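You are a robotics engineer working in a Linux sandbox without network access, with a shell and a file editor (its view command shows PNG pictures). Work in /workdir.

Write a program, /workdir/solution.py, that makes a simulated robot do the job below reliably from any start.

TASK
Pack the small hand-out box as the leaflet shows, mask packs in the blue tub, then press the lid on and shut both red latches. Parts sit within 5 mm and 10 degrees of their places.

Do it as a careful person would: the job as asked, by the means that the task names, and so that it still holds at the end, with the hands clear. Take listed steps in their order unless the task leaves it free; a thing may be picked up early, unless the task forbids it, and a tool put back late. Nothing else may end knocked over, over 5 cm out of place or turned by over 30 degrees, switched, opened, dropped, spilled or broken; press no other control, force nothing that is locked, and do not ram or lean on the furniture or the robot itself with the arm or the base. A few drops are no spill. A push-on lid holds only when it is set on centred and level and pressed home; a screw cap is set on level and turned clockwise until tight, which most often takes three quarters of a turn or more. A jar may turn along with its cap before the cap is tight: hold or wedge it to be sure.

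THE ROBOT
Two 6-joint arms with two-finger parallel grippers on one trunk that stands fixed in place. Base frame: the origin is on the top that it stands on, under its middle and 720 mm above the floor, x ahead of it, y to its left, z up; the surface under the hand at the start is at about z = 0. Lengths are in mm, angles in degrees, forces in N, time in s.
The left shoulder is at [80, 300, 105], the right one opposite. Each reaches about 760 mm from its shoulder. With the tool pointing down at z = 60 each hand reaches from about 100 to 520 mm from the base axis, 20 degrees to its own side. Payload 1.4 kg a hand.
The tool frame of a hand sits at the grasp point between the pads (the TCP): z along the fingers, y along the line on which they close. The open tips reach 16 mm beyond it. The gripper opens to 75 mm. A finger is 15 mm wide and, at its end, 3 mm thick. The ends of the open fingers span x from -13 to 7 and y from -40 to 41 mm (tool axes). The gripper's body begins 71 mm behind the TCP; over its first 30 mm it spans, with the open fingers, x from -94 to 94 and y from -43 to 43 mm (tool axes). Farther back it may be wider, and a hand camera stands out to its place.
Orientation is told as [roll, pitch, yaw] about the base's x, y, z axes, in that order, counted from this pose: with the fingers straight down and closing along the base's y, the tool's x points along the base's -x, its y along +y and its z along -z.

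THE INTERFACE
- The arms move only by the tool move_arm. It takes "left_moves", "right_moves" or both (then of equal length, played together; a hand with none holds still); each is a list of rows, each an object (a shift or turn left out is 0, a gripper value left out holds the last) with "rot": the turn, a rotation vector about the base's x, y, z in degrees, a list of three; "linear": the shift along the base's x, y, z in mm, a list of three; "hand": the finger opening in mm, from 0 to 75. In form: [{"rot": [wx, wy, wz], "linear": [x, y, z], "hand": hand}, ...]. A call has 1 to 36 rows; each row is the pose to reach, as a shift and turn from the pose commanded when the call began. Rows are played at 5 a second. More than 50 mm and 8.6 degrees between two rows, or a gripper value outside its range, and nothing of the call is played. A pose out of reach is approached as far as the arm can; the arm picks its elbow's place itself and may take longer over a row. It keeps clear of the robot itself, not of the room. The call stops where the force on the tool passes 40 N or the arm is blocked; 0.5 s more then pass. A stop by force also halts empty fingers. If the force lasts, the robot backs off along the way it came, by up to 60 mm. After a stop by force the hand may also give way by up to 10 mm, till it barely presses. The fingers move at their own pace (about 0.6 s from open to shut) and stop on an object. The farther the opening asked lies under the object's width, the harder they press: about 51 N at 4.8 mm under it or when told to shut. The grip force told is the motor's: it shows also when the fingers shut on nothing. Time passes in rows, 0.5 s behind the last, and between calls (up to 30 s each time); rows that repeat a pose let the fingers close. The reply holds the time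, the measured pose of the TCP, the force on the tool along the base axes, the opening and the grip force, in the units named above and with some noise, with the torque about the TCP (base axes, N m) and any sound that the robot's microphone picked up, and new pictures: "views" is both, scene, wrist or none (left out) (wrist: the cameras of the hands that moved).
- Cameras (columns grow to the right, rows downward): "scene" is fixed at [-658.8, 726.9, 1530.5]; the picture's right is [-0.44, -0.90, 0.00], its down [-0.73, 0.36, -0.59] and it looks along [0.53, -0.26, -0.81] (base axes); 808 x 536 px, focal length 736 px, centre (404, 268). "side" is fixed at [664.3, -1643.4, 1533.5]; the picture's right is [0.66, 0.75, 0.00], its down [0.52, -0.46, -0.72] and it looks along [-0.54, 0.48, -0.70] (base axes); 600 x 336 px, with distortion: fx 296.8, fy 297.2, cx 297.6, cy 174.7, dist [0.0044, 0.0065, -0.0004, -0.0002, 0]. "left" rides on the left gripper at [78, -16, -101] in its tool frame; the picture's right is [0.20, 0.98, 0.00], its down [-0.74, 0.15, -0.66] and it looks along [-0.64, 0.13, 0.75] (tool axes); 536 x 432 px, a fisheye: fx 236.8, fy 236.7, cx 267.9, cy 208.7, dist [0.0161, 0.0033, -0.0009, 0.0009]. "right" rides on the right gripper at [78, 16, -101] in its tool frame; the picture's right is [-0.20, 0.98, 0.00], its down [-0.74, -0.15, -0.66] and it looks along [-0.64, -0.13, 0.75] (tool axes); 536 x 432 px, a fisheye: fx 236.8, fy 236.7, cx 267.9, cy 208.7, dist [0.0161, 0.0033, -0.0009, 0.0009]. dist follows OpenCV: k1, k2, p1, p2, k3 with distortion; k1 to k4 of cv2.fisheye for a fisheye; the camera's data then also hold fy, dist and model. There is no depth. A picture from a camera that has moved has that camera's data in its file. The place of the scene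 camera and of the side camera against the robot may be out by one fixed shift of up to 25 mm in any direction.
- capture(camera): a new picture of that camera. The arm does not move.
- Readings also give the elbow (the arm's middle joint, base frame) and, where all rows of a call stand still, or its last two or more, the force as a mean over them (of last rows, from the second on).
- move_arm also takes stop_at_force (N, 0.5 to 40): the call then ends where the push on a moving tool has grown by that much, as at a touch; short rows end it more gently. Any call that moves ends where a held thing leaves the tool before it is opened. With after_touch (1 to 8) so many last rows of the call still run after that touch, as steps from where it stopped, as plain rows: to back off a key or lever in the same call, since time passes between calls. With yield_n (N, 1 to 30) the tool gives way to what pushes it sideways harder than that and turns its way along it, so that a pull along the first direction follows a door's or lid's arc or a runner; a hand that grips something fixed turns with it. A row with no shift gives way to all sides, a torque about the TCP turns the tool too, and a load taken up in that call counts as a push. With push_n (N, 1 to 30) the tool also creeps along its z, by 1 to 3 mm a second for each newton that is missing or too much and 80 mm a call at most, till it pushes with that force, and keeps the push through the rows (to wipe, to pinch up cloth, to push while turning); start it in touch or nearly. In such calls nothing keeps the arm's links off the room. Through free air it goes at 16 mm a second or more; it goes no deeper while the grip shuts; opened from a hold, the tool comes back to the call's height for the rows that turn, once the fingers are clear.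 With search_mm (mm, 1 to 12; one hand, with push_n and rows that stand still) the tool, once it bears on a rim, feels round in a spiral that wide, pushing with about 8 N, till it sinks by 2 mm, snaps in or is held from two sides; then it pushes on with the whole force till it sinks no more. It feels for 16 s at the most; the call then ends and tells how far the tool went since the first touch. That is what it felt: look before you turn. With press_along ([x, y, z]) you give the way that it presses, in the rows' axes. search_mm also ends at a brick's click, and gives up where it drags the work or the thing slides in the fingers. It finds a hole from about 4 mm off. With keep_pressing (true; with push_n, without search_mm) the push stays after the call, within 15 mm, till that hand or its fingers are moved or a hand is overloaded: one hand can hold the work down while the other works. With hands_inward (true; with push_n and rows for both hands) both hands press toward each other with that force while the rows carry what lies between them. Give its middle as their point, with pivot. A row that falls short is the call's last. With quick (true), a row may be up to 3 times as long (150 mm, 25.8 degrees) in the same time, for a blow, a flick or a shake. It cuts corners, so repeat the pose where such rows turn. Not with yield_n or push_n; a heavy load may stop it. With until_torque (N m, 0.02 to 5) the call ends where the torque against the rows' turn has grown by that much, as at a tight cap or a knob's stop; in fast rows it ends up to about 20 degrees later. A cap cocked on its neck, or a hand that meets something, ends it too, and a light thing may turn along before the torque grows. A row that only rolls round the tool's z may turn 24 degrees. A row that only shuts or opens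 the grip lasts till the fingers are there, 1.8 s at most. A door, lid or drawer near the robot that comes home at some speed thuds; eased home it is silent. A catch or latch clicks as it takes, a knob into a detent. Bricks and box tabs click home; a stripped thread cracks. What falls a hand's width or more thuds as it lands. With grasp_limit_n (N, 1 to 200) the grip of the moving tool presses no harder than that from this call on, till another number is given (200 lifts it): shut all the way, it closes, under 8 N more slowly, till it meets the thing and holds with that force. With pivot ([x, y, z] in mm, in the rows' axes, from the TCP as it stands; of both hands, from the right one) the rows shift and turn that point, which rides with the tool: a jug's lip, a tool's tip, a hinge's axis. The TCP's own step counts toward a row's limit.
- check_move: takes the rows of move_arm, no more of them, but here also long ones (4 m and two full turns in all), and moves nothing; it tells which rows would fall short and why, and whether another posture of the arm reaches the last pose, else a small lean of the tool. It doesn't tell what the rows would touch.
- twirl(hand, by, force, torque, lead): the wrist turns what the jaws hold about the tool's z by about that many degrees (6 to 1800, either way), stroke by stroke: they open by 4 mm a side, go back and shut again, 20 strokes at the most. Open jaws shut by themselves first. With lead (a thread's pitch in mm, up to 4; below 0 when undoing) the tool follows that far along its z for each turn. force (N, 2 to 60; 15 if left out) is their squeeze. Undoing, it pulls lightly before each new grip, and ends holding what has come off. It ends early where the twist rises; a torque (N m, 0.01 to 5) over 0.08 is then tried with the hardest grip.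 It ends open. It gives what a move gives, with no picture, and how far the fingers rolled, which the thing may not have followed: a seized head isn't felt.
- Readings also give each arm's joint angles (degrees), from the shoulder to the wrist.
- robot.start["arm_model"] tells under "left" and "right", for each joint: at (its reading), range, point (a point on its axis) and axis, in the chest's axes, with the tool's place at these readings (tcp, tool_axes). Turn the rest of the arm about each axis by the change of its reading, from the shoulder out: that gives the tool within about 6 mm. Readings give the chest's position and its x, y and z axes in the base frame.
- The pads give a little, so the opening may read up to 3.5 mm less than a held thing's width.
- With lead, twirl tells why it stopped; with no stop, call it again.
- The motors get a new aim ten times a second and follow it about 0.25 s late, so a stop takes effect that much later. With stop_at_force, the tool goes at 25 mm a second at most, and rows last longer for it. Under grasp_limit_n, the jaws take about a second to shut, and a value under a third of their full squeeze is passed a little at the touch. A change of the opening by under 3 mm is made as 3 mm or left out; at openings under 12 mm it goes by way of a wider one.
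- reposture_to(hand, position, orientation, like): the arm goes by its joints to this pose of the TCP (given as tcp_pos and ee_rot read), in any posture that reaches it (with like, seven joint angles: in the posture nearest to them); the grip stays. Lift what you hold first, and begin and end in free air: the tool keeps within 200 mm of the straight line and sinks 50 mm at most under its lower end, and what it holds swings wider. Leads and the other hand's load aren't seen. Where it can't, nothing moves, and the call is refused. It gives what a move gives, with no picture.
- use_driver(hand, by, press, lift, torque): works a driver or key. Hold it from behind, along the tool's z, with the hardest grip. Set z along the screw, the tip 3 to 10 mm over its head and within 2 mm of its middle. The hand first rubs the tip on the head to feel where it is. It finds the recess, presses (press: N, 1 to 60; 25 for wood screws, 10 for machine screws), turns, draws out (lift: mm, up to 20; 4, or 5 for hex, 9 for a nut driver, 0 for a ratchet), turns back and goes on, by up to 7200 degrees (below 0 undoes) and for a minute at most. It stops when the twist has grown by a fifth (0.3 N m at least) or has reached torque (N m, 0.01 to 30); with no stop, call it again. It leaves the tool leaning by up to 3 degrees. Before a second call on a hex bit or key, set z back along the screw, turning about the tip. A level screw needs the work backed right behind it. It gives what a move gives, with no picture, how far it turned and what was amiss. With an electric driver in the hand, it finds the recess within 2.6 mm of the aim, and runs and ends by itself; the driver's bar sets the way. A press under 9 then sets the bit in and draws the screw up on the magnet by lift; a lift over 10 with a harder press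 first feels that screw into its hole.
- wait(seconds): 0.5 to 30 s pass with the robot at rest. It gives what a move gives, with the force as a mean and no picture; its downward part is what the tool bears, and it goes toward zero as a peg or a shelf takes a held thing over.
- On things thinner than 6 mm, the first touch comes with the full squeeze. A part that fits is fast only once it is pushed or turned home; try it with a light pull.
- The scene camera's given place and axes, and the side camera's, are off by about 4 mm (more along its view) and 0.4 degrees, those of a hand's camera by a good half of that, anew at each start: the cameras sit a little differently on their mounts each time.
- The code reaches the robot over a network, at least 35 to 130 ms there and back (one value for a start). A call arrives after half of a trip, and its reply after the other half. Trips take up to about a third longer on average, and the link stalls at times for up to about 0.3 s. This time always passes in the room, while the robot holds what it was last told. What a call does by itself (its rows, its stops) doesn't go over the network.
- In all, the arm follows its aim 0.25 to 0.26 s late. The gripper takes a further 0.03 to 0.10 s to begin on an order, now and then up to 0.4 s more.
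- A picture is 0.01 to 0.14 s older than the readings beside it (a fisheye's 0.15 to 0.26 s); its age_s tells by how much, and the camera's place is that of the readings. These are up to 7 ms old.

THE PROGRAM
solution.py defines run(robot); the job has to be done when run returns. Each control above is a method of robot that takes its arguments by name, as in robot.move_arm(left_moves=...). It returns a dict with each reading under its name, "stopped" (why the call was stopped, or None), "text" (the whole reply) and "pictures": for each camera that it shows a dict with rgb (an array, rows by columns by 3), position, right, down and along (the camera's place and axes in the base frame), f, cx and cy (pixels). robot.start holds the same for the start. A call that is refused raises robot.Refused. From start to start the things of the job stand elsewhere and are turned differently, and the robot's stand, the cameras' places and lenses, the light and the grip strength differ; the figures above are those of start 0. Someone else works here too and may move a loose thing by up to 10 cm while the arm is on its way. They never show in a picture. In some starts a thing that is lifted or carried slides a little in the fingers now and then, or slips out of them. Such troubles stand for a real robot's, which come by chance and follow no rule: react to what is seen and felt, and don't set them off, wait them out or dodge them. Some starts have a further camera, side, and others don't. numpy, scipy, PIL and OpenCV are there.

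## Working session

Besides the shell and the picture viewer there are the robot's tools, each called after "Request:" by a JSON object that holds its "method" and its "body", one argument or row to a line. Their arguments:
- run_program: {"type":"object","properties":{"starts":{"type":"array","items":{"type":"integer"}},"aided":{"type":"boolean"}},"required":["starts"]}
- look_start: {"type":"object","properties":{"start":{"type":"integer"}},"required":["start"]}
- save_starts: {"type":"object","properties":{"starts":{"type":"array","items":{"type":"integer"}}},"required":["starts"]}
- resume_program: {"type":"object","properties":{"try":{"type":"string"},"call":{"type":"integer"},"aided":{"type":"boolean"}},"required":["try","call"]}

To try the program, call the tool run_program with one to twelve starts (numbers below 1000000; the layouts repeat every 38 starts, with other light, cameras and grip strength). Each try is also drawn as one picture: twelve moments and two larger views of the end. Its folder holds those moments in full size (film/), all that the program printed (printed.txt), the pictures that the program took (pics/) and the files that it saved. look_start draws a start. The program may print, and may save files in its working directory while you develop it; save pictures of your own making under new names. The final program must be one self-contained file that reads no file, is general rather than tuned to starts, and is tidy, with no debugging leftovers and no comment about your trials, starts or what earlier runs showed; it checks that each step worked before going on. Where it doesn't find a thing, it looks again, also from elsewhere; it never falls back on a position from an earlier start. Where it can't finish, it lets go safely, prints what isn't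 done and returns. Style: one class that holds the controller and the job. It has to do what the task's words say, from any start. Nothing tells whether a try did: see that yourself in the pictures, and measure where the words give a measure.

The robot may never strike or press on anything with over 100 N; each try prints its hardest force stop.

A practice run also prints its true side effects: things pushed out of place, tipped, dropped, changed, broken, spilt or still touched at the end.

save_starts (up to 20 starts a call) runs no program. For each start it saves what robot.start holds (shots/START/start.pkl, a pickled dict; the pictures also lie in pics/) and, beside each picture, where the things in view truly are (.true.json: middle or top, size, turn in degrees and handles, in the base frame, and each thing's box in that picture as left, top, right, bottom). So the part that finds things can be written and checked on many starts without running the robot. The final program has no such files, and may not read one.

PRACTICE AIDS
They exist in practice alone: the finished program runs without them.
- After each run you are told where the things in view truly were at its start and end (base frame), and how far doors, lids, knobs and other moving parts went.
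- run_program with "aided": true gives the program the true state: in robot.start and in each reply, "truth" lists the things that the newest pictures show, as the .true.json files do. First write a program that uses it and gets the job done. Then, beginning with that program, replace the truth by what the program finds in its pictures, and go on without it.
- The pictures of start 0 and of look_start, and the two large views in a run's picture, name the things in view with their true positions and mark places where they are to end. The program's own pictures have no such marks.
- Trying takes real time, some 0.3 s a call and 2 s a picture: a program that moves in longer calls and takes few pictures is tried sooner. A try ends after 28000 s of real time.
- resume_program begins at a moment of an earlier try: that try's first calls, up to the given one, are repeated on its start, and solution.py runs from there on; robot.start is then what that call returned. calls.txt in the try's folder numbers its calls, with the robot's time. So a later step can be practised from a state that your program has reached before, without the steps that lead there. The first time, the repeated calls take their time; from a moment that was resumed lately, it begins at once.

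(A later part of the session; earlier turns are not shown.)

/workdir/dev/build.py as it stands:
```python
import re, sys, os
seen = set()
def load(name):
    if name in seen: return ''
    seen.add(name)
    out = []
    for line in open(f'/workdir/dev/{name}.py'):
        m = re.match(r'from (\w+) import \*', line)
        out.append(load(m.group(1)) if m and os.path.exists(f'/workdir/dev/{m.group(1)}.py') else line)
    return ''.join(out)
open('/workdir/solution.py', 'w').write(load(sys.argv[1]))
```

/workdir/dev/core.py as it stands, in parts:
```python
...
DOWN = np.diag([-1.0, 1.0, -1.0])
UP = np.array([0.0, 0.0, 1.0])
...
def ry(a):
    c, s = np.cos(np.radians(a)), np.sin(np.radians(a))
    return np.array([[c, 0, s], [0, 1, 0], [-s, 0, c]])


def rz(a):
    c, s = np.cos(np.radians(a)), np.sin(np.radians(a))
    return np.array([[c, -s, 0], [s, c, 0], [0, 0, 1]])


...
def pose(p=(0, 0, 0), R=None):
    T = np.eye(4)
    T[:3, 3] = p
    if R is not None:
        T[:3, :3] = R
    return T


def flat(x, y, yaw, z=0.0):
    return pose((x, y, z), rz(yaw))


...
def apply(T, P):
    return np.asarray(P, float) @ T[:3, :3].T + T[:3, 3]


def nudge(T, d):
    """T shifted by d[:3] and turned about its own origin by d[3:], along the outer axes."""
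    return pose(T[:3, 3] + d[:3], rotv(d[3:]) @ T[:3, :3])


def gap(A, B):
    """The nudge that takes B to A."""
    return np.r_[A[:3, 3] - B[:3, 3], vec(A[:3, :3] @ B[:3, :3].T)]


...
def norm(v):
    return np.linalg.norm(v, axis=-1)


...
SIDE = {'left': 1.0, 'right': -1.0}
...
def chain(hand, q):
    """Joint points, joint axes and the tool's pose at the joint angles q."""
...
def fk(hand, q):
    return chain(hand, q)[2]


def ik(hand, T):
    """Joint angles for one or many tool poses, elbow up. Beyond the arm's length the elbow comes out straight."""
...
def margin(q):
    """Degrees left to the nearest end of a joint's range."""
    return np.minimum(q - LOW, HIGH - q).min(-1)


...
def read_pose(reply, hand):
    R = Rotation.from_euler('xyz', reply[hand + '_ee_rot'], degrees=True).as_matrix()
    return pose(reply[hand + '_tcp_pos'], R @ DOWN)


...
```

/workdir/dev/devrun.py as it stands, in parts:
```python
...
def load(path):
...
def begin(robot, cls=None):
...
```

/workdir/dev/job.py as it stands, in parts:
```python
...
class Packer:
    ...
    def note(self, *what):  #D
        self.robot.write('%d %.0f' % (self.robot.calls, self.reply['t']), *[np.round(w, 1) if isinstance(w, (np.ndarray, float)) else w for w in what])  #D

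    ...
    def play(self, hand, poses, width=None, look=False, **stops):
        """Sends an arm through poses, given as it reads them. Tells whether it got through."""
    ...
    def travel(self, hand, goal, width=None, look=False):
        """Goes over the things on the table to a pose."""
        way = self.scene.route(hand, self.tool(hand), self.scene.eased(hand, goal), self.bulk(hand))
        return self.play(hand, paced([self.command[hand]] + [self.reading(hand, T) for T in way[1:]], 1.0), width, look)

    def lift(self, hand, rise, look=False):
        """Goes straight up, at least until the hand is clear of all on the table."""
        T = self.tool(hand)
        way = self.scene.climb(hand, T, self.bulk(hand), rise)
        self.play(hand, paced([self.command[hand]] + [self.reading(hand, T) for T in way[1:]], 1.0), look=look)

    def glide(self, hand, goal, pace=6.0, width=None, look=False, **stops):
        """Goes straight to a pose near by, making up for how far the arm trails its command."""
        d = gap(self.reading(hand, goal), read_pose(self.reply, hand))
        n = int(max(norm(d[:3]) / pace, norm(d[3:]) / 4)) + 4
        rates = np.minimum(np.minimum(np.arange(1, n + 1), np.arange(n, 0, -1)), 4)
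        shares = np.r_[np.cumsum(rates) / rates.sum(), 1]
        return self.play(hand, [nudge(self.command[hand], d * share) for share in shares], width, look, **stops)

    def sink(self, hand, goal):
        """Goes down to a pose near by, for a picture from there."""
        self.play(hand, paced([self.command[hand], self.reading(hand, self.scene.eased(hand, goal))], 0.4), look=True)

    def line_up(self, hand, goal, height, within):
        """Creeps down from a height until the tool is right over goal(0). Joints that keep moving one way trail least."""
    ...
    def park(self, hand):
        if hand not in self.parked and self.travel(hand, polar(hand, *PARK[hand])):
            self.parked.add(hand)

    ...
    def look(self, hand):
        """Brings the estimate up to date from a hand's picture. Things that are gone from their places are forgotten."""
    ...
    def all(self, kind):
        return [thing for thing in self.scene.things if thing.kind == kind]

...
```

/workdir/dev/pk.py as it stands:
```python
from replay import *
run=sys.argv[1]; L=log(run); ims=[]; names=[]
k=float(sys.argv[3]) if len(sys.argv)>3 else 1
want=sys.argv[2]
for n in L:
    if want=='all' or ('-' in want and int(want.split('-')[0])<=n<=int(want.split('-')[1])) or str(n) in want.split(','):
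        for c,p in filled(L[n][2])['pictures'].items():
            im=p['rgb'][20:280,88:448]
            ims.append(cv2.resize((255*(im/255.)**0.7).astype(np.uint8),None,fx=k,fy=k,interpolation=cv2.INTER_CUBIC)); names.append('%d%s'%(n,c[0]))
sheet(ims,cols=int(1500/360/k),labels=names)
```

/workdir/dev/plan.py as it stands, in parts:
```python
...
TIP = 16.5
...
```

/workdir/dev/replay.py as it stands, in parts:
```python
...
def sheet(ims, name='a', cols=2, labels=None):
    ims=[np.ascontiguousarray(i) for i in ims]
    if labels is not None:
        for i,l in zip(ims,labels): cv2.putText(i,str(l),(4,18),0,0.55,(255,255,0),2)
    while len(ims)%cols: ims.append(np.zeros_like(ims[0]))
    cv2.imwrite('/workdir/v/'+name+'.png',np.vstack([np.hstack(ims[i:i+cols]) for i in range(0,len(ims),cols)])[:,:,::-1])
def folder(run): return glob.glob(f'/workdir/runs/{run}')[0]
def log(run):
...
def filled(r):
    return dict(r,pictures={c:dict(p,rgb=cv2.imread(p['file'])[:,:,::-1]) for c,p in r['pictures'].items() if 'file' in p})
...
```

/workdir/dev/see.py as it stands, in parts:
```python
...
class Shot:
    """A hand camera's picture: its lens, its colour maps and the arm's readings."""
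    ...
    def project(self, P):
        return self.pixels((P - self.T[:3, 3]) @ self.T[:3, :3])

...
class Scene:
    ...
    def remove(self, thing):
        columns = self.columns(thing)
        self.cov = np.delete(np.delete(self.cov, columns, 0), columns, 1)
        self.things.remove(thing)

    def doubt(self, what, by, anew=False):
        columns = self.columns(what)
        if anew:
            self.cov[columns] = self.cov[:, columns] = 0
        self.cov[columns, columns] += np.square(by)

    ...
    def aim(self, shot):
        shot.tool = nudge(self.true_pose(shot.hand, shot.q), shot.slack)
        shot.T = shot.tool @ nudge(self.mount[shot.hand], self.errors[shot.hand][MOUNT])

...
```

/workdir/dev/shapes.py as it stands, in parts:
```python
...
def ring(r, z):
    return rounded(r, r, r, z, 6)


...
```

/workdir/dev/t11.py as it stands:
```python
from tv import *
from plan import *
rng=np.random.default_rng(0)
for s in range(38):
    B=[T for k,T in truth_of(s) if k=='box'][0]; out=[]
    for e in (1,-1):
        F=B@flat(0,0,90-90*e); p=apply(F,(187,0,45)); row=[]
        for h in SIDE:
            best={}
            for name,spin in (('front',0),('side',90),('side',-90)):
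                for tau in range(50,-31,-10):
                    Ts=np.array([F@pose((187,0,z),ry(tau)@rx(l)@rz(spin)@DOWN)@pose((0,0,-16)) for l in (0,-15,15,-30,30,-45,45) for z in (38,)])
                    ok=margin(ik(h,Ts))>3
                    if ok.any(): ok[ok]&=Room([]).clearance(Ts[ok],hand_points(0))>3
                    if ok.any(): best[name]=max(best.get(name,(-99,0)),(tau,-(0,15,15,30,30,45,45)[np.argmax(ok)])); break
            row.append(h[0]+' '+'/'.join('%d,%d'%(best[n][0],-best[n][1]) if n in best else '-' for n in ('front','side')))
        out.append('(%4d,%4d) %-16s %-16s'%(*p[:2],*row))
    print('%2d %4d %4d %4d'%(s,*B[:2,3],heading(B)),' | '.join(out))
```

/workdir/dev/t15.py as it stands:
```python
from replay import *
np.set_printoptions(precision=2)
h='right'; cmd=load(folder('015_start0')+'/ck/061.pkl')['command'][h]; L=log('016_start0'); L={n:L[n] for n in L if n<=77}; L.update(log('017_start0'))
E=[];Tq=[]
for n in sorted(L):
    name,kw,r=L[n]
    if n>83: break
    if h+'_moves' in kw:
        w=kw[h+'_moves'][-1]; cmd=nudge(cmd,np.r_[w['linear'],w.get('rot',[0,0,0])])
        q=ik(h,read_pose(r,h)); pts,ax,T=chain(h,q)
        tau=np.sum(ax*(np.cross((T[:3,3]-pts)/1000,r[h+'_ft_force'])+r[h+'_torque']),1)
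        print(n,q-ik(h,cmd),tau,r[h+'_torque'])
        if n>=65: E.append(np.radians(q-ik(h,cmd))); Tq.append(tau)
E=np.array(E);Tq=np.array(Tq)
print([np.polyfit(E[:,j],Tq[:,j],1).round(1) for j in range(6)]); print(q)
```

View /workdir/start0/pics/000_scene.png

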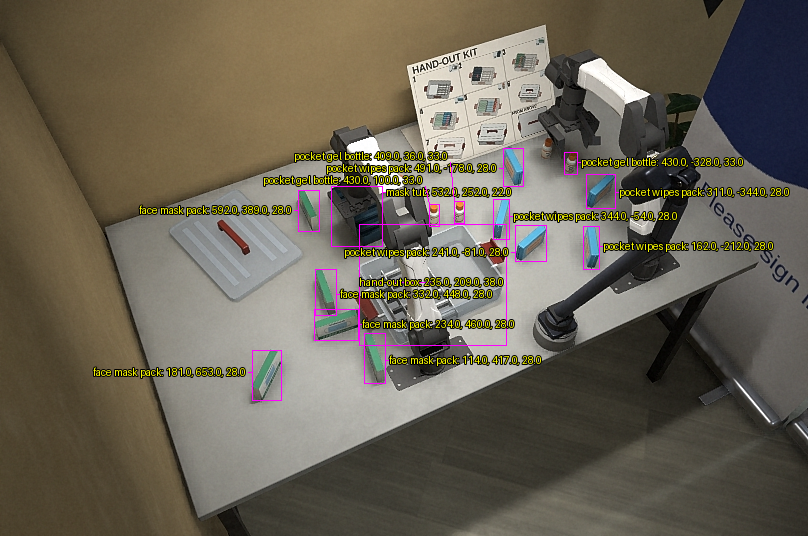

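```bash
cd /workdir/dev; python3 t11.py; python3 pk.py 017_start0 78-85 1
```

```text
 0  235  209   91 ( 231, 395) l 50,0/50,15     r -/-            | ( 238,  22) l 30,30/30,15    r 40,30/50,0    
 1  298   96  -18 ( 475,  38) l -10,0/0,0      r 30,45/40,45    | ( 120, 153) l 40,0/20,15     r 40,15/10,15   
 2  320    0  -84 ( 339,-185) l -20,15/0,45    r 50,0/50,0      | ( 300, 185) l 50,0/50,0      r 0,45/20,45    
 3  275    5  -84 ( 294,-180) l -10,45/0,30    r 50,0/50,0      | ( 255, 190) l 50,0/50,0      r -10,30/10,30  
 4  248   17  102 ( 209, 199) l 50,0/50,15     r -10,15/10,45   | ( 286,-165) l -10,30/0,30    r 50,0/50,0     
 5  243  -66   11 ( 426, -30) l 30,45/50,45    r 10,30/20,45    | (  59,-101) l 30,0/-10,0     r 50,0/20,15    
 6  302  112  -87 ( 311, -74) l 20,45/30,45    r 50,0/50,0      | ( 292, 298) l 50,0/50,0      r -/-30,0       
 7  264  143   94 ( 250, 329) l 50,0/50,0      r -/-30,15       | ( 277, -43) l 20,30/30,45    r 50,15/50,0    
 8  301  111  -93 ( 291, -75) l 30,45/30,45    r 50,15/50,0     | ( 310, 297) l 50,0/50,0      r -/-30,15      
 9  238    1  178 (  51,   7) l -/-            r -/-            | ( 424,  -5) l 20,45/40,45    r 30,45/30,45   
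10  282  183  -96 ( 262,  -2) l 30,30/40,30    r 40,30/50,0     | ( 301, 368) l 50,15/50,15    r -/-           
11  288  146  -85 ( 304, -40) l 20,30/30,45    r 50,0/50,0      | ( 271, 332) l 50,0/50,0      r -/-           
12  295  112  -80 ( 327, -72) l 10,30/20,45    r 50,0/50,0      | ( 262, 296) l 50,0/50,0      r -30,30/-20,15 
13  308  212  -87 ( 317,  25) l 30,30/40,30    r 50,15/50,0     | ( 298, 398) l 50,15/50,15    r -/-           
14  352  302  -90 ( 352, 115) l 40,15/50,30    r 40,30/50,0     | ( 352, 489) l 40,15/50,30    r -/-           
15  297  171  -94 ( 283, -15) l 30,30/40,45    r 40,30/50,0     | ( 310, 357) l 50,0/50,15     r -/-           
16  316  125 -104 ( 270, -56) l 30,30/40,30    r 40,30/50,0     | ( 361, 306) l 50,15/50,15    r -/-           
17  334   -9  -99 ( 304,-193) l 0,45/10,45     r 50,0/50,0      | ( 363, 175) l 50,0/50,0      r -20,15/0,45   
18  280 -106  178 (  93, -99) l 10,0/20,15     r 50,15/20,15    | ( 466,-112) l 0,45/0,45      r 10,30/20,30   
19  264  137  -95 ( 247, -49) l 30,45/40,45    r 50,15/50,0     | ( 280, 323) l 50,0/50,0      r -/-           
20  316  189  -98 ( 289,   3) l 40,30/50,45    r 40,30/50,0     | ( 342, 374) l 50,15/50,15    r -/-           
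21  340  200  -90 ( 340,  13) l 30,30/40,30    r 50,15/50,0     | ( 340, 387) l 50,15/50,15    r -/-           
22  247  -26    4 ( 433, -12) l 30,45/30,45    r 20,45/30,45    | (  60, -39) l -/-10,0        r 30,45/0,45    
23  296  217  -90 ( 296,  30) l 30,30/40,30    r 40,30/50,0     | ( 296, 404) l 50,15/50,15    r -/-           
24  277   54   -9 ( 461,  24) l 10,45/20,45    r 30,45/30,45    | (  92,  83) l 50,15/40,30    r 10,0/10,0     
25  255 -111  177 (  68,-101) l 10,0/0,0       r 50,15/50,30    | ( 441,-120) l 10,45/10,45    r 20,45/30,45   
26  310   71 -103 ( 267,-111) l 30,45/40,45    r 50,15/50,0     | ( 352, 253) l 50,0/50,0      r -/-30,0       
27  318  226  -89 ( 321,  39) l 30,30/40,30    r 40,30/50,0     | ( 314, 412) l 50,15/50,15    r -/-           
28  224   83   87 ( 233, 269) l 50,0/50,0      r -30,15/-20,0   | ( 214,-103) l 10,30/20,30    r 50,0/50,0     
29  260   90   92 ( 253, 276) l 50,0/50,0      r -30,30/-20,15  | ( 266, -96) l 10,30/20,30    r 50,0/50,0     
30  286  101  -89 ( 289, -85) l 20,45/30,45    r 50,0/50,0      | ( 282, 287) l 50,0/50,0      r -/-20,30      
31  233   59   85 ( 249, 245) l 50,0/50,0      r -30,0/-20,0    | ( 216,-127) l 10,30/20,45    r 50,0/50,0     
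32  255  134   87 ( 264, 320) l 50,0/50,0      r -/-            | ( 245, -52) l 30,45/30,30    r 50,15/50,0    
33  332  191  -92 ( 325,   4) l 30,30/40,30    r 50,15/50,0     | ( 338, 377) l 50,15/50,15    r -/-           
34  259  -59 -176 (  72, -72) l 0,0/0,0        r 50,15/40,45    | ( 445, -45) l 30,45/30,45    r 20,45/30,45   
35  290  155  179 ( 103, 158) l 50,0/20,15     r 50,15/20,15    | ( 476, 151) l 10,45/10,15    r -10,45/0,45   
36  333   -1  -87 ( 342,-187) l -10,45/0,30    r 50,0/50,0      | ( 323, 185) l 50,0/50,0      r -10,30/10,45  
37  271   20   81 ( 300, 204) l 50,0/50,0      r -20,30/-10,15  | ( 241,-164) l 0,30/20,45     r 50,0/50,0     
```

```bash
cd /workdir/dev; cat > t16.py <<'E'
from replay import *
np.set_printoptions(precision=2)
rows=[]
for run in ['008_start2','008_start3','009_start11','009_start6','010_start6','012_start0']:
    L=log(run)
    for f in sorted(glob.glob(folder(run)+'/snap/*.pkl')):
        n=int(os.path.basename(f)[:-4]); name,kw,r=L[n]
        if r['stopped'] or 'out of reach' in r['text']: continue
        st=load(f)
        for h in SIDE:
            if h+'_moves' not in kw: continue
            w=kw[h+'_moves'][-1]; cmd=nudge(st['command'][h],np.r_[w['linear'],w['rot']])
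            q=ik(h,read_pose(r,h)); pts,ax,T=chain(h,q)
            tau=np.sum(ax*(np.cross((T[:3,3]-pts)/1000,r[h+'_ft_force'])+r[h+'_torque']),1)
            rows.append((run,h,np.radians(q-ik(h,cmd)),tau,q))
for run in sorted(set(r[0] for r in rows)):
  for h in SIDE:
    R=[r for r in rows if r[0]==run and r[1]==h]
    if len(R)<12: continue
    E=np.array([r[2] for r in R]); Tq=np.array([r[3] for r in R])
    print(run,h,len(R),'K',np.array([np.polyfit(E[:,j],Tq[:,j],1)[0] for j in range(6)]).round(0),'corr',np.array([np.corrcoef(E[:,j],Tq[:,j])[0,1] for j in range(6)]),'sd e',np.degrees(E.std(0)),'sd t',Tq.std(0))
E
python3 t16.py; python3 t15.py
```

```text
62 [-0.19 -0.67  1.54 -1.17  0.1   0.19] [-0.17 -0.38 -0.43 -0.09 -0.01  0.03] [-0.05, 0.0, 0.0]
63 [-0.17 -0.35  1.14 -1.05 -0.    0.15] [ 0.09 -0.52 -0.34  0.04 -0.11 -0.01] [-0.08, -0.04, 0.02]
64 [-0.27 -0.9   2.16 -1.73 -0.54  0.2 ] [ 0.1   0.37  1.47  0.95  0.02 -0.19] [0.01, 0.02, 0.05]
65 [-0.33 -0.69  2.16 -2.02 -0.21 -0.33] [ 0.04  0.72  1.62  0.84  0.14 -0.25] [0.09, -0.03, 0.06]
70 [-0.36 -0.75  2.06 -1.29  0.11 -0.39] [-0.72 -0.13  1.3   1.06  0.2  -0.24] [0.07, -0.01, 0.01]
71 [-0.36 -0.9   2.03 -0.77  0.51 -0.58] [-0.85 -0.06  1.54  1.21  0.31 -0.33] [0.05, -0.04, 0.05]
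72 [-0.5  -0.7   1.84 -0.13  0.6  -0.79] [-0.84 -0.39  1.71  1.55  0.23 -0.34] [0.02, -0.03, 0.04]
73 [-0.44 -0.87  2.03  0.19  1.   -0.77] [-1.88 -1.11  0.12  0.66  0.51 -0.25] [0.0, -0.07, 0.01]
74 [-0.5  -1.06  2.22  0.43  1.34 -0.87] [-1.93 -1.03  1.15  1.44  0.52 -0.32] [0.03, -0.05, -0.04]
75 [-0.59 -1.1   2.25  0.93  1.57 -1.08] [-2.19 -1.09  1.33  1.62  0.65 -0.4 ] [0.01, -0.09, -0.03]
76 [-0.57 -1.1   2.19  1.42  2.01 -1.12] [-2.28 -1.72  0.59  1.32  0.55 -0.36] [0.06, -0.12, -0.03]
77 [-0.72 -1.09  2.12  2.    2.08 -1.34] [-2.45 -1.45  1.36  1.83  0.65 -0.42] [0.06, -0.08, -0.05]
78 [-0.82 -0.87  1.91  3.61  3.07 -1.76] [-2.94 -2.04  1.24  2.06  0.83 -0.48] [-0.01, -0.18, -0.09]
79 [-0.88 -0.85  1.88  5.12  3.93 -2.1 ] [-4.12 -2.73 -0.21  1.3   1.08 -0.37] [-0.04, -0.09, -0.08]
80 [-0.86 -0.73  1.71  6.35  4.66 -2.35] [-4.26 -2.13  1.41  2.28  1.27 -0.53] [-0.01, -0.11, -0.13]
81 [-1.05 -0.82  1.94  7.61  5.3  -2.82] [-5.43 -2.86  0.65  2.09  1.58 -0.52] [-0.08, -0.11, -0.15]
82 [-1.   -1.    2.13  8.99  6.44 -3.12] [-6.14 -3.37  0.56  2.28  1.74 -0.61] [-0.04, -0.1, -0.13]
83 [-1.21 -0.92  2.14 10.48  7.07 -3.78] [-5.67 -2.69  3.33  4.15  1.78 -0.92] [-0.02, -0.19, -0.15]
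[array([380.4,   1.7]), array([137.7,   0.7]), array([43.5, -0.4]), array([10.1,  1.2]), array([13.6,  0.2]), array([ 8.7, -0.2])]
[ 49.16  12.85 103.43  43.06  71.28  49.38]Traceback (most recent call last):
  File "/workdir/dev/t16.py", line 12, in <module>
    w=kw[h+'_moves'][-1]; cmd=nudge(st['command'][h],np.r_[w['linear'],w['rot']])
                                                           ~^^^^^^^^^^
KeyError: 'linear'
```

```bash
cd /workdir/dev; sed -i "s/np.r_\[w\['linear'\],w\['rot'\]\]/np.r_[w.get('linear',[0,0,0]),w.get('rot',[0,0,0])]/" t16.py; python3 t16.py
```

```text
(no output)
```

```bash
cd /workdir/dev; ls ../runs/009_start6 ../runs/012_start0 ../runs/008_start2; ls ../runs/009_start6/snap ../runs/012_start0/snap | head -50; python3 - <<'E'
from replay import *
L=log('009_start6')
for n in list(L)[20:26]:
    print(n,L[n][0],{k:(v if 'moves' not in k else (len(v),v[-1])) for k,v in L[n][1].items()}, L[n][2]['stopped'])
print(L[25][2]['text'])
E
```

```text
../runs/008_start2:
calls.txt
ck
film
film.png
log.pkl
look
pics
printed.txt
solution.py

../runs/009_start6:
calls.txt
ck
film
film.png
log.pkl
look
pics
printed.txt
solution.py

../runs/012_start0:
calls.txt
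ck
film
film.png
log.pkl
look
notes.txt
pics
printed.txt
snap
solution.py
../runs/012_start0/snap:
021.pkl
022.pkl
023.pkl
027.pkl
028.pkl
029.pkl
033.pkl
035.pkl
037.pkl
039.pkl
041.pkl
043.pkl
045.pkl
046.pkl
21 move_arm {'left_moves': (26, {'linear': [412.20598916421227, -289.70134458923945, -122.40387446069114], 'rot': [39.03910828214901, 22.763985690475582, -154.11864267869294]}), 'views': 'wrist'} None
22 move_arm {'left_moves': (9, {'linear': [-1.9607112175128805, 0.17595635439397483, -29.59988985288267], 'rot': [1.0982116433645142, 2.7536524119306685, -0.1464424405789031]}), 'views': 'wrist'} None
23 move_arm {'left_moves': (5, {'linear': [2.973639684319096, -0.627916582490343, -7.8440422546217405], 'rot': [0.42281507989475325, -0.15722526499020212, -0.253267796992314]}), 'views': 'none'} None
24 move_arm {'left_moves': (6, {'linear': [6.065209540822934, -1.8214505260200156, -24.49261925229861], 'rot': [0.18831095485668117, -0.4478540976666346, -0.15977545888728142]}), 'views': 'none', 'stop_at_force': 8} None
25 move_arm {'left_moves': (2, {'linear': [0.0, 0.0, 0.0], 'rot': [0.0, 0.0, 0.0]}), 'views': 'none', 'grasp_limit_n': 22} None
26 move_arm {'left_moves': (26, {'linear': [-280.1011242827759, 5.886581473403936, 87.9916329497578], 'rot': [-11.41573654157873, 10.701855908330874, 114.28457665669848]}), 'views': 'wrist'} None
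t: 98.4
left_tcp_pos: [581.5, 129.2, 47.8]
left_ee_rot: [13.2, 2.0, -113.4]
left_ft_force: [-6.8, 3.6, -2.4]
left_mean force: [-3.03, 1.57, -0.41]
left_torque: [-0.03, -0.01, 0.0]
left_width: 2.8
left_gripper_force: 25.1
left_joint angles: [23.3, 57.1, 0.0, 39.6, 70.2, 91.9, -90.6]
left_elbow: [282.2, 204.0, 248.9]
right_tcp_pos: [198.3, -376.6, 228.5]
right_ee_rot: [-1.8, -26.2, -26.9]
right_ft_force: [-0.3, 1.0, -0.8]
right_mean force: [0.02, 0.82, -0.76]
right_torque: [0.03, 0.0, -0.01]
right_width: 0.0
right_gripper_force: 40.6
right_joint angles: [-27.2, -32.4, 0.0, 103.7, 82.5, 91.6, -0.3]
right_elbow: [-48.0, -244.1, 328.0]
left joints allow a turn about the tool's z of: [20.0, -20.0]
chest position: [0.0, -0.1, 105.1]
chest axes: [[1.0, 0.0, 0.0], [0.0, 1.0, 0.0], [0.0, 0.0, 1.0]]
head pan, tilt: [7.1, 55.8]ls: cannot access '../runs/009_start6/snap': No such file or directory
```

```bash
cd /workdir/dev; cat > t16.py <<'E'
from replay import *
np.set_printoptions(precision=2)
rows=[]
for run in ['008_start2','008_start3','009_start11','009_start6','010_start6','012_start0']:
    L=log(run); cmd={}
    for n in L:
        f=folder(run)+'/ck/%03d.pkl'%(n-1)
        if os.path.exists(f):
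            try: cmd=dict(load(f)['command'])
            except Exception as e: cmd={}
        name,kw,r=L[n]
        for h in SIDE:
            if h+'_moves' not in kw or h not in cmd: continue
            if r['stopped'] or 'out of reach' in r['text']: del cmd[h]; continue
            w=kw[h+'_moves'][-1]; cmd[h]=nudge(cmd[h],np.r_[w.get('linear',[0,0,0]),w.get('rot',[0,0,0])])
            q=ik(h,read_pose(r,h)); pts,ax,T=chain(h,q)
            tau=np.sum(ax*(np.cross((T[:3,3]-pts)/1000,r.get(h+'_mean force',r[h+'_ft_force']))+r[h+'_torque']),1)
            if h+'_mean force' in r: rows.append((run,h,np.radians(q-ik(h,cmd[h])),tau,q))
for run in sorted(set(r[0] for r in rows)):
  for h in SIDE:
    R=[r for r in rows if r[0]==run and r[1]==h]
    if len(R)<12: continue
    E=np.array([r[2] for r in R]); Tq=np.array([r[3] for r in R])
    print(run,h,len(R),'K',np.array([np.polyfit(E[:,j],Tq[:,j],1)[0] for j in range(6)]).round(0),'corr',np.array([np.corrcoef(E[:,j],Tq[:,j])[0,1] for j in range(6)]),'mean e',np.degrees(E.mean(0)),'sd e',np.degrees(E.std(0)),'sd t',Tq.std(0))
E
python3 t16.py; python3 - <<'E'
from replay import *
L=log('017_start0')
for n in L: print(n,[L[n][2].get(h+'_mean force') for h in SIDE],[L[n][2].get(h+'_ft_force') for h in SIDE])
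E
```

```text
008_start2 left 24 K [  2.  -5.   9. -10.   0.  -0.] corr [ 0.24 -0.32  0.46 -0.47  0.34 -0.03] mean e [ 0.1  -1.27  1.94 -1.73  0.16  0.04] sd e [1.31 1.78 2.91 2.28 2.82 1.21] sd t [0.2  0.49 1.03 0.85 0.06 0.13]
008_start3 left 26 K [  4.  13. -10.  -1.  -1.   3.] corr [ 0.19  0.32 -0.18 -0.02 -0.21  0.31] mean e [-0.16 -0.14  0.28 -0.39 -0.42 -0.21] sd e [0.42 0.51 0.81 0.86 1.06 0.6 ] sd t [0.15 0.35 0.77 0.57 0.1  0.1 ]
009_start11 left 62 K [ 2. -2.  3. -5.  2.  2.] corr [ 0.07 -0.07  0.07 -0.11  0.28  0.17] mean e [ 0.01  0.02 -0.22  0.34  0.1  -0.25] sd e [0.4  0.73 1.22 1.07 0.76 0.72] sd t [0.15 0.4  0.99 0.81 0.1  0.12]
009_start11 right 39 K [ -0. -40.  24. -20.   3.   6.] corr [-0.   -0.54  0.32 -0.27  0.32  0.6 ] mean e [ 0.06 -0.34  0.8  -0.08  0.19  0.55] sd e [0.31 0.47 0.87 0.72 0.64 0.81] sd t [0.16 0.62 1.15 0.92 0.12 0.14]
009_start6 left 61 K [ 4. -4.  4. -4.  2.  4.] corr [ 0.1  -0.13  0.08 -0.12  0.21  0.37] mean e [-0.02  0.23 -0.27  0.41  0.   -0.08] sd e [0.22 0.78 1.01 1.1  0.58 0.56] sd t [0.14 0.37 0.9  0.67 0.08 0.1 ]
009_start6 right 16 K [-19.  -3.  16.  18.   4.   7.] corr [-0.56 -0.05  0.2   0.16  0.24  0.72] mean e [ 0.16 -0.18  0.44 -0.13 -0.04  0.28] sd e [0.31 0.39 0.57 0.26 0.47 0.73] sd t [0.18 0.39 0.82 0.53 0.14 0.13]
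78 [[0.36, 13.03, 8.79], [-0.26, -14.88, 6.06]] [[0.7, 13.2, 8.9], [0.1, -15.4, 6.0]]
79 [[-0.82, 14.16, 14.47], [4.21, -15.1, 7.56]] [[-1.6, 14.4, 14.6], [4.2, -14.4, 8.0]]
80 [[0.56, 16.75, 16.84], [1.66, -18.59, 6.53]] [[1.1, 15.8, 17.0], [2.3, -18.4, 6.3]]
81 [[0.75, 19.11, 21.07], [3.91, -19.45, 8.44]] [[1.9, 18.3, 19.9], [4.9, -19.9, 8.5]]
82 [[0.34, 23.12, 23.28], [5.67, -22.64, 10.13]] [[-0.1, 22.8, 23.7], [5.8, -22.3, 9.9]]
83 [[0.53, 25.09, 26.47], [1.67, -28.39, 8.38]] [[0.3, 23.3, 25.8], [0.7, -29.1, 8.1]]
84 [None, None] [[0.2, 5.0, 4.0], [1.7, -3.4, 0.7]]
85 [[-0.54, 5.24, 5.64], [-2.16, -7.39, -2.04]] [[0.5, 5.9, 5.4], [-1.5, -6.9, -1.0]]
```

```bash
cd /workdir/dev; sed -i "s/h='right'/h=sys.argv[1]/; s/if n>=65/if n>=69/" t15.py; python3 t15.py left; python3 - <<'E'
from replay import *
L=log('017_start0'); print(L[84][2]['text'])
import pprint
E
```

```text
66 [-0.34  8.26 -3.27  0.91  4.84 -0.49] [ 0.08 -0.22 -0.18  0.17 -0.03  0.09] [0.02, 0.08, 0.04]
67 [-0.35  8.95 -4.57  2.18  4.88 -0.86] [-0.33 -2.29 -2.5   0.27  0.33 -0.04] [0.01, -0.09, 0.0]
68 [-0.8   9.64 -3.79  0.86  4.89 -2.84] [-0.4  -0.43 -1.47 -0.83  0.23 -0.21] [-0.11, -0.05, -0.04]
69 [-1.11  8.83 -2.15 -0.41  4.4  -3.84] [-0.52  0.59  0.9   0.01  0.54 -0.19] [-0.03, -0.02, -0.06]
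70 [-1.18  8.76 -2.29 -0.59  4.76 -4.06] [-0.69  0.17 -0.93 -1.17  0.61 -0.32] [0.0, -0.06, -0.06]
71 [-1.46  8.96 -2.37 -0.92  5.11 -4.52] [-0.62 -0.06 -1.2  -1.01  0.48 -0.26] [-0.06, -0.02, -0.04]
72 [-1.41  8.88 -2.4  -1.14  5.75 -4.7 ] [-0.82  0.01 -1.27 -1.16  0.71 -0.34] [-0.04, 0.0, -0.07]
73 [-1.55  8.82 -2.44 -1.24  6.23 -5.  ] [-0.89 -0.41 -1.78 -1.05  0.72 -0.34] [-0.08, -0.01, -0.07]
74 [-1.71  8.81 -2.44 -1.39  6.72 -5.42] [-1.21 -0.63 -2.11 -1.09  0.99 -0.41] [-0.07, -0.03, -0.07]
75 [-1.81  8.71 -2.41 -1.58  7.28 -5.68] [-1.46 -0.91 -2.56 -1.15  1.2  -0.43] [-0.06, -0.04, -0.05]
76 [-1.95  8.75 -2.45 -1.66  7.81 -5.98] [-1.51 -1.07 -2.58 -0.93  1.22 -0.44] [-0.1, -0.05, -0.06]
77 [-2.05  8.51 -2.31 -1.94  8.41 -6.15] [-1.91 -1.25 -3.33 -1.35  1.54 -0.48] [-0.1, -0.02, 0.0]
78 [-1.97  8.53 -2.58 -2.51  9.96 -6.84] [-2.16 -1.65 -3.7  -1.21  1.79 -0.53] [-0.07, -0.06, -0.01]
79 [-2.09  8.58 -2.78 -3.13 11.43 -7.33] [-2.5  -2.66 -4.48 -0.63  2.17 -0.62] [-0.02, -0.1, -0.08]
80 [-2.14  8.36 -2.59 -3.81 12.92 -7.94] [-2.52 -3.08 -5.77 -1.2   2.2  -0.63] [-0.01, -0.07, -0.04]
81 [-2.38  8.44 -2.88 -4.26 14.21 -8.74] [-2.92 -3.6  -6.87 -1.49  2.43 -0.67] [-0.08, -0.1, 0.01]
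82 [-2.55  8.31 -3.01 -4.86 15.49 -9.48] [-3.78 -4.3  -7.77 -1.44  3.16 -0.91] [-0.14, -0.19, -0.05]
83 [ -2.69   8.61  -3.37  -5.33  16.86 -10.17] [-3.93 -4.71 -8.37 -1.48  3.19 -0.84] [-0.14, -0.23, 0.04]
[array([130.2,   2.4]), array([399. , -61.9]), array([445.9,  16.5]), array([ 7.6, -0.8]), array([12.8, -0.5]), array([5.9, 0.2])]
[-27.19  -6.72 120.46  68.96  81.96 -30.2 ]
t: 222.1
left_tcp_pos: [228.8, 391.3, 84.0]
left_ee_rot: [-6.0, -2.0, -3.1]
left_ft_force: [0.2, 5.0, 4.0]
left_torque: [-0.07, -0.03, 0.07]
left_width: 0.0
left_gripper_force: 0.1
left_joint angles: [-27.1, -7.2, 0.0, 120.6, 67.9, 83.8, -30.4]
left_elbow: [48.1, 294.0, 367.1]
right_tcp_pos: [242.4, 36.7, 90.3]
right_ee_rot: [26.6, -0.2, 3.0]
right_ft_force: [1.7, -3.4, 0.7]
right_torque: [0.01, 0.03, 0.01]
right_width: 0.0
right_gripper_force: 36.3
right_joint angles: [49.0, 12.8, 0.0, 103.3, 43.9, 72.1, 49.2]
right_elbow: [110.9, -241.1, 362.0]
left joints allow a turn about the tool's z of: [90.0, -160.0]
right joints allow a turn about the tool's z of: [60.0, -170.0]
chest position: [-0.0, -0.0, 105.1]
chest axes: [[1.0, 0.0, 0.0], [0.0, 1.0, 0.0], [0.0, 0.0, 1.0]]
stops so far: 1, the hardest at 40 N
stopped in row 4 (left hand): the force on the tool passed its limit at 40 N (the readings are from after the stop); the commanded pose is now the measured one
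```

```bash
cd /workdir/dev; cat > ex7.py <<'E'
from devrun import *
K = np.array([200, 300, 300, 10, 12, 7.])
class Ex(Packer):
    def truth(self):
        return [(t['centre'], t['yaw']) for t in self.reply.get('truth', []) if 'box' in t['name']]

    def press(self, hand, way, rest, F0):
        start = ik(hand, self.command[hand])
        points, axes, tool = chain(hand, start)
        levers = np.cross(axes, apply(tool, (0, 0, TIP)) - points) / 1000
        more, T0 = 0, self.tool(hand)
        for force in np.arange(8, 33, 4):
            goal = fk(hand, start + np.degrees(levers @ (way * force - UP * more) / K))
            d = gap(goal, self.command[hand])
            self.play(hand, [nudge(self.command[hand], d * f) for f in (0.3, 0.7, 1, 1, 1)])
            felt = self.reply.get(hand + '_mean force', self.reply[hand + '_ft_force']) - rest
            self.note('press', force, more, F0[:3, :3].T @ felt, F0[:3, :3].T @ gap(self.tool(hand), T0)[:3], self.truth())
            if 'click' in self.reply['text']:
                break
            more += 0.5 * (-way[2] * force - felt[2])
        d = gap(fk(hand, start), self.command[hand])
        self.play(hand, [nudge(self.command[hand], d * f) for f in (0.3, 0.7, 1)], look=True)

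    def run(self):
        sc = self.scene
        box = self.all('box')[0]
        lid = self.all('lid')[0]
        for h in SIDE:
            self.command[h] = read_pose(self.reply, h)
        sc.remove(box)
        for hand in ('left', 'right'):
            def frame():
                return lid.T @ flat(0, 0, 180 * (hand == 'right'), -70.2)
            F = frame()
            R = max([ry(0) @ rz(a) @ DOWN for a in (90, -90)], key=lambda R: margin(ik(hand, F @ pose((150, 0, 100), R))))
            def goal(rise):
                return frame() @ pose((153.5, 0, 83 + rise), R) @ pose((0, 0, -TIP))
            self.travel(hand, goal(40), 0, look=True)
            sc.doubt(lid, (3, 3, 1, 0.5, 0.5, 1))
            self.look(hand)
            self.sink(hand, goal(16))
            self.look(hand)
            self.line_up(hand, goal, 10, 1.5)
            rest = np.array(self.reply[hand + '_ft_force'])
            self.glide(hand, goal(-6), 3, stop_at_force=4)
            self.note('touch', frame()[:3, :3].T @ gap(self.tool(hand), goal(0))[:3], rest, self.reply[hand + '_ft_force'])
            self.play(hand, [self.command[hand]], look=True)
            self.press(hand, frame()[:3, :3] @ ry(22) @ -UP, rest, frame())
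            self.lift(hand, 30, look=True)
            self.note(self.truth())
            self.park(hand)

def run(robot):
    try:
        begin(robot, Ex).run()
    except Exception:
        print(traceback.format_exc())
E
echo '{"steps": 2, "order": ["lid"], "resume": ["016_start0", 78]}' > conf.json; python3 build.py ex7; ls ../runs/016_start0/snap; python3 -c "
from core import *
print(ry(22)@-UP)"
```

```text
062.pkl
063.pkl
064.pkl
065.pkl
066.pkl
067.pkl
068.pkl
069.pkl
070.pkl
071.pkl
072.pkl
073.pkl
074.pkl
075.pkl
076.pkl
077.pkl
078.pkl
[-0.37460659  0.         -0.92718385]
```

Request:
{"method": "resume_program", "body": {
  "try": "016_start0",
  "call": 78,
  "aided": true
}}

```text
start 0: the program ran to its end; ended at 257 s after 22 calls; force stops 0; side effects: none; picture: runs/018_start0/film.png
truly, at the start (base frame, mm): hand-out box middle [235.0, 209.0, 38.0], turned 91.0 degrees; mask tub middle [532.0, 252.0, 22.0], turned 92.0 degrees; face mask pack middle [592.0, 389.0, 28.0], turned -2.0 degrees; pocket wipes pack middle [162.0, -212.0, 28.0], turned -28.0 degrees; pocket gel bottle middle [430.0, -328.0, 33.0], turned 161.0 degrees; face mask pack middle [332.0, 448.0, 28.0], turned -6.0 degrees; pocket wipes pack middle [241.0, -81.0, 28.0], turned -72.0 degrees; pocket gel bottle middle [430.0, 100.0, 33.0], turned 90.0 degrees; face mask pack middle [181.0, 653.0, 28.0], turned -45.0 degrees; pocket wipes pack middle [491.0, -178.0, 28.0], turned 170.0 degrees; pocket gel bottle middle [409.0, 36.0, 33.0], turned -73.0 degrees; face mask pack middle [114.0, 417.0, 28.0], turned -8.0 degrees; pocket wipes pack middle [344.0, -54.0, 28.0], turned 138.0 degrees; pocket gel bottle middle [561.0, 135.0, 33.0],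 turned -133.0 degrees; face mask pack middle [234.0, 460.0, 28.0], turned 85.0 degrees; pocket wipes pack middle [311.0, -344.0, 28.0], turned -70.0 degrees
truly, at the end (base frame, mm): hand-out box middle [236.0, 208.0, 38.0], turned 91.0 degrees; mask tub middle [532.0, 252.0, 22.0], turned 92.0 degrees; face mask pack middle [592.0, 389.0, 28.0], turned -2.0 degrees; pocket wipes pack middle [162.0, -212.0, 28.0], turned -28.0 degrees; pocket gel bottle middle [430.0, -328.0, 33.0], turned 161.0 degrees; face mask pack middle [332.0, 448.0, 28.0], turned -6.0 degrees; pocket wipes pack middle [241.0, -81.0, 28.0], turned -71.0 degrees; pocket gel bottle middle [430.0, 100.0, 33.0], turned 90.0 degrees; face mask pack middle [181.0, 653.0, 28.0], turned -45.0 degrees; pocket wipes pack middle [491.0, -178.0, 28.0], turned 170.0 degrees; pocket gel bottle middle [409.0, 36.0, 33.0], turned -73.0 degrees; face mask pack middle [114.0, 417.0, 28.0], turned -8.0 degrees; pocket wipes pack middle [344.0, -54.0, 28.0], turned 138.0 degrees; pocket gel bottle middle [561.0, 135.0, 33.0], turned -133.0 degrees; face mask pack middle [226.0, 447.0, 9.0], turned 101.0 degrees; pocket wipes pack middle [311.0, -344.0, 28.0], turned -70.0 degrees
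```

```bash
cd /workdir/dev; cat ../runs/018_start0/notes.txt; cat ../runs/018_start0/printed.txt; python3 pk.py 018_start0 all 1
```

```text
79 215 look [ 0. -0.  0.  0.  0.  0.] li0.83/405 
80 218 look [ 0.  -0.1 -0.   0.  -0.  -0. ] li0.82/408 
81 220    line [-0.4 -0.7 -0.4 -0.3  0.3 -0.2]
82 222 stop stopped in row 6 (left hand): the force on the tool changed by as much as w [-0.8 -3.   9.9 -1.   0.4 -1. ] [0.7, 0.8, -0.2]
82 222 touch [-0.6  1.4  3.1] [0.1 0.8 2. ] [0.7, 0.8, -0.2]
84 225 press 8 0 [ 0.8 -1.   2.6] [-1.7 -0.5 -0.7] [([236.0, 209.0, 38.0], 91.0)]
85 226 press 12 2.4 [ 2.2 -0.2  8.4] [-3.1 -0.9 -1. ] [([236.0, 209.0, 38.0], 91.0)]
86 228 press 16 3.8 [3.1 1.3 8.5] [-6.2 -1.  -2.5] [([236.0, 208.0, 38.0], 91.0)]
87 TEXT ['heard: click']
87 229 press 20 6.9 [ 2.9  2.4 14.2] [-6.5 -1.2 -3.1] [([236.0, 208.0, 38.0], 91.0)]
89 233 [([236.0, 208.0, 38.0], 91.0)]
91 238 look [ 0. -0.  0. -0.  0. -0.] li0.86/395 
92 241 look [ 0.1  0.1 -0.  -0.   0.   0. ] li0.85/396 
93 243    line [ 0.3  0.3  0.4 -0.2 -0.1  0. ]
94 245 stop stopped in row 7 (right hand): the force on the tool changed by as much as  [-0.8 -0.9 10.2  0.1  0.2  0.6] [-2.8, -4.0, -1.9]
94 245 touch [-0.7  1.   2.6] [0.9 0.5 2.4] [-2.8, -4.0, -1.9]
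96 248 press 8 0 [ 6.6 -4.   1.9] [-4.4  1.3 -2.3] [([236.0, 208.0, 38.0], 91.0)]
97 TEXT ['heard: click']
97 250 press 12 2.8 [ 6.5 -3.6  7.8] [-7.5  1.9 -4.8] [([236.0, 208.0, 38.0], 91.0)]
99 253 [([236.0, 208.0, 38.0], 91.0)]
```

View /workdir/v/a.png

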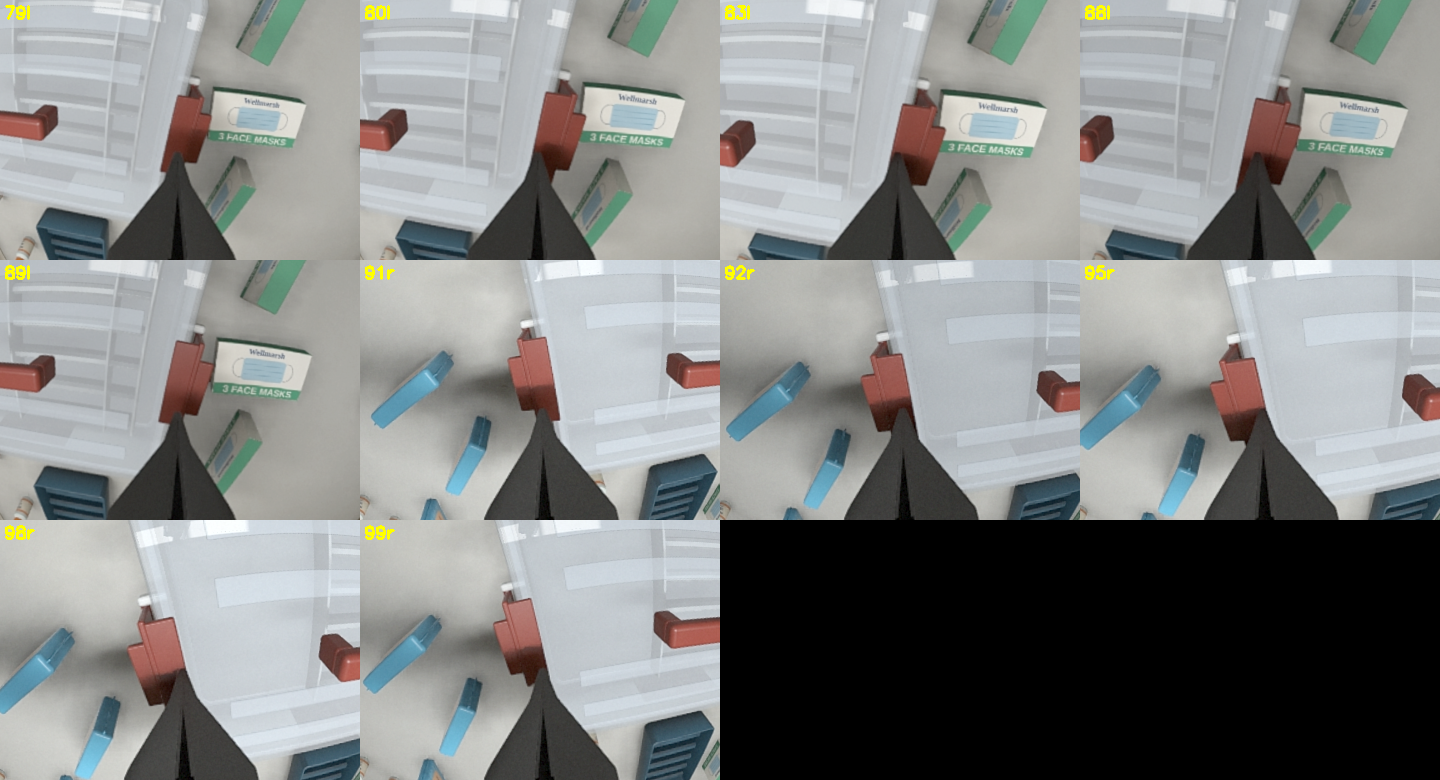

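```bash
cd /workdir/dev; python3 t13.py | head -3; cat > t17.py <<'E'
from replay import *
ims=[]
for s,c in ((9,'scene'),(22,'scene'),(0,'side'),(9,'side'),(22,'side'),(34,'scene')):
    st=pickle.load(open(f'/workdir/shots/{s}/start.pkl','rb'))
    if c not in st['pictures']: continue
    p=st['pictures'][c]; R=np.column_stack([p['right'],p['down'],p['along']])
    def pr(P):
        Q=(np.asarray(P,float)-p['position'])@R
        return Q[...,:2]/Q[...,2:]*p['f']+(p['cx'],p['cy'])
    k=6 if c=='scene' else 12
    im=cv2.resize((255*(p['rgb']/255.)**0.6).astype(np.uint8),None,fx=k,fy=k,interpolation=cv2.INTER_CUBIC)
    for r,z in ((50,0),(50,40)):
        cv2.polylines(im,[((pr(ring(r,z))+.5)*k).astype(np.int32)],True,(0,255,0),1)
    cv2.polylines(im,[((pr([(0,0,0),(0,0,100),(0,0,200)])+.5)*k).astype(np.int32)],False,(255,255,0),1)
    u,v=(pr((0,0,80))*k).astype(int); ims.append(im[v-300:v+300,u-240:u+240])
sheet(ims[:3],cols=3)
E
python3 t17.py
```

```text
{'hx': 163.0, 'hz': 53.2, 'L': 27.7, 't': 1.5, 'w': 35.1, 'lip': 17.8, 'lw': 33.3, 'lt': 2.5, 'tab': 11.2, 'tw': 21.6, 'tt': 2.5, 'tu': 27.4, 'u0': -1.5}
('013', 48) right angle -13.5 +-0.7 [ 0.65  0.69  2.38  0.43 -0.01 -0.03]
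('013', 49) right angle -8.3 +-1.3 [-1.92 -1.21 -2.34 -0.08  0.01 -0.02]
```

View /workdir/v/a.png

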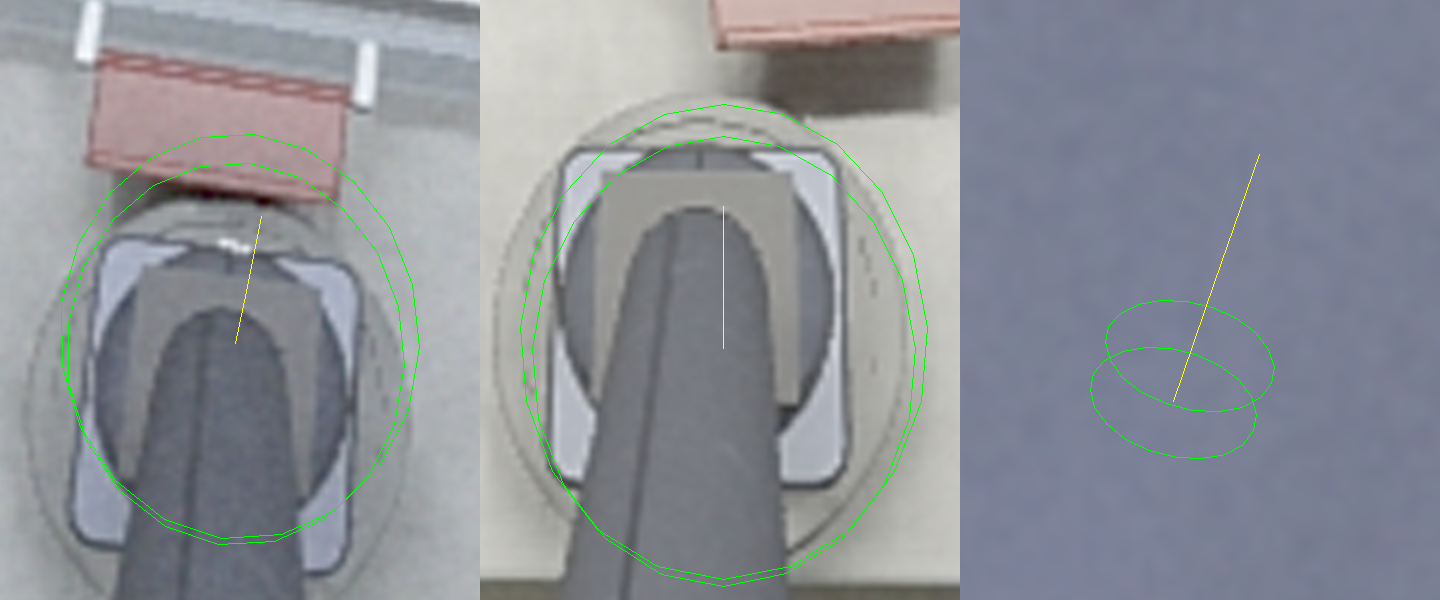

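```bash
cd /workdir/dev; cat > t17.py <<'E'
from replay import *
ims=[]
for run in ('009_start6','009_start11','012_start0','010_start6'):
    L=log(run); cks=sorted(glob.glob(folder(run)+'/ck/*.pkl')); sc=load(cks[-1])['scene']; best=[]
    for n in L:
        for h in L[n][2]['pictures']:
            if h not in SIDE or 'file' not in L[n][2]['pictures'][h]: continue
            sh=Shot(h,filled(L[n][2])); sc.aim(sh); uv=sh.project(np.array([0,0,80.])); d=norm(sh.T[:3,3]-(0,0,80))
            if 60<uv[0]<476 and 40<uv[1]<280: best.append((d,n,h))
    for d,n,h in sorted(best)[:2]:
        sh=Shot(h,filled(L[n][2])); sc.aim(sh); k=5
        rgb=filled(L[n][2])['pictures'][h]['rgb']
        im=cv2.resize((255*(rgb/255.)**0.6).astype(np.uint8),None,fx=k,fy=k,interpolation=cv2.INTER_CUBIC)
        for r,z in ((52,0),(52,40),(35,80),(20,120)):
            cv2.polylines(im,[((sh.project(ring(r,z))+.5)*k).astype(np.int32)],True,(0,255,0),1)
        u,v=(sh.project(np.array([0,0,80.]))*k).astype(int); im=np.pad(im,((300,300),(300,300),(0,0))); ims.append(im[v:v+600,u+60:u+540]); print(run,n,h,d)
sheet(ims[:6],cols=3)
E
python3 t17.py
```

```text
009_start6 91 left 373.18673394468806
009_start6 16 right 460.98810045564625
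009_start11 114 left 390.4782677737252
009_start11 109 left 393.5198732729494
012_start0 45 left 405.8465315100168
012_start0 29 left 408.7467231669439
010_start6 16 right 462.4765982828215
010_start6 7 left 464.2364468504742
```

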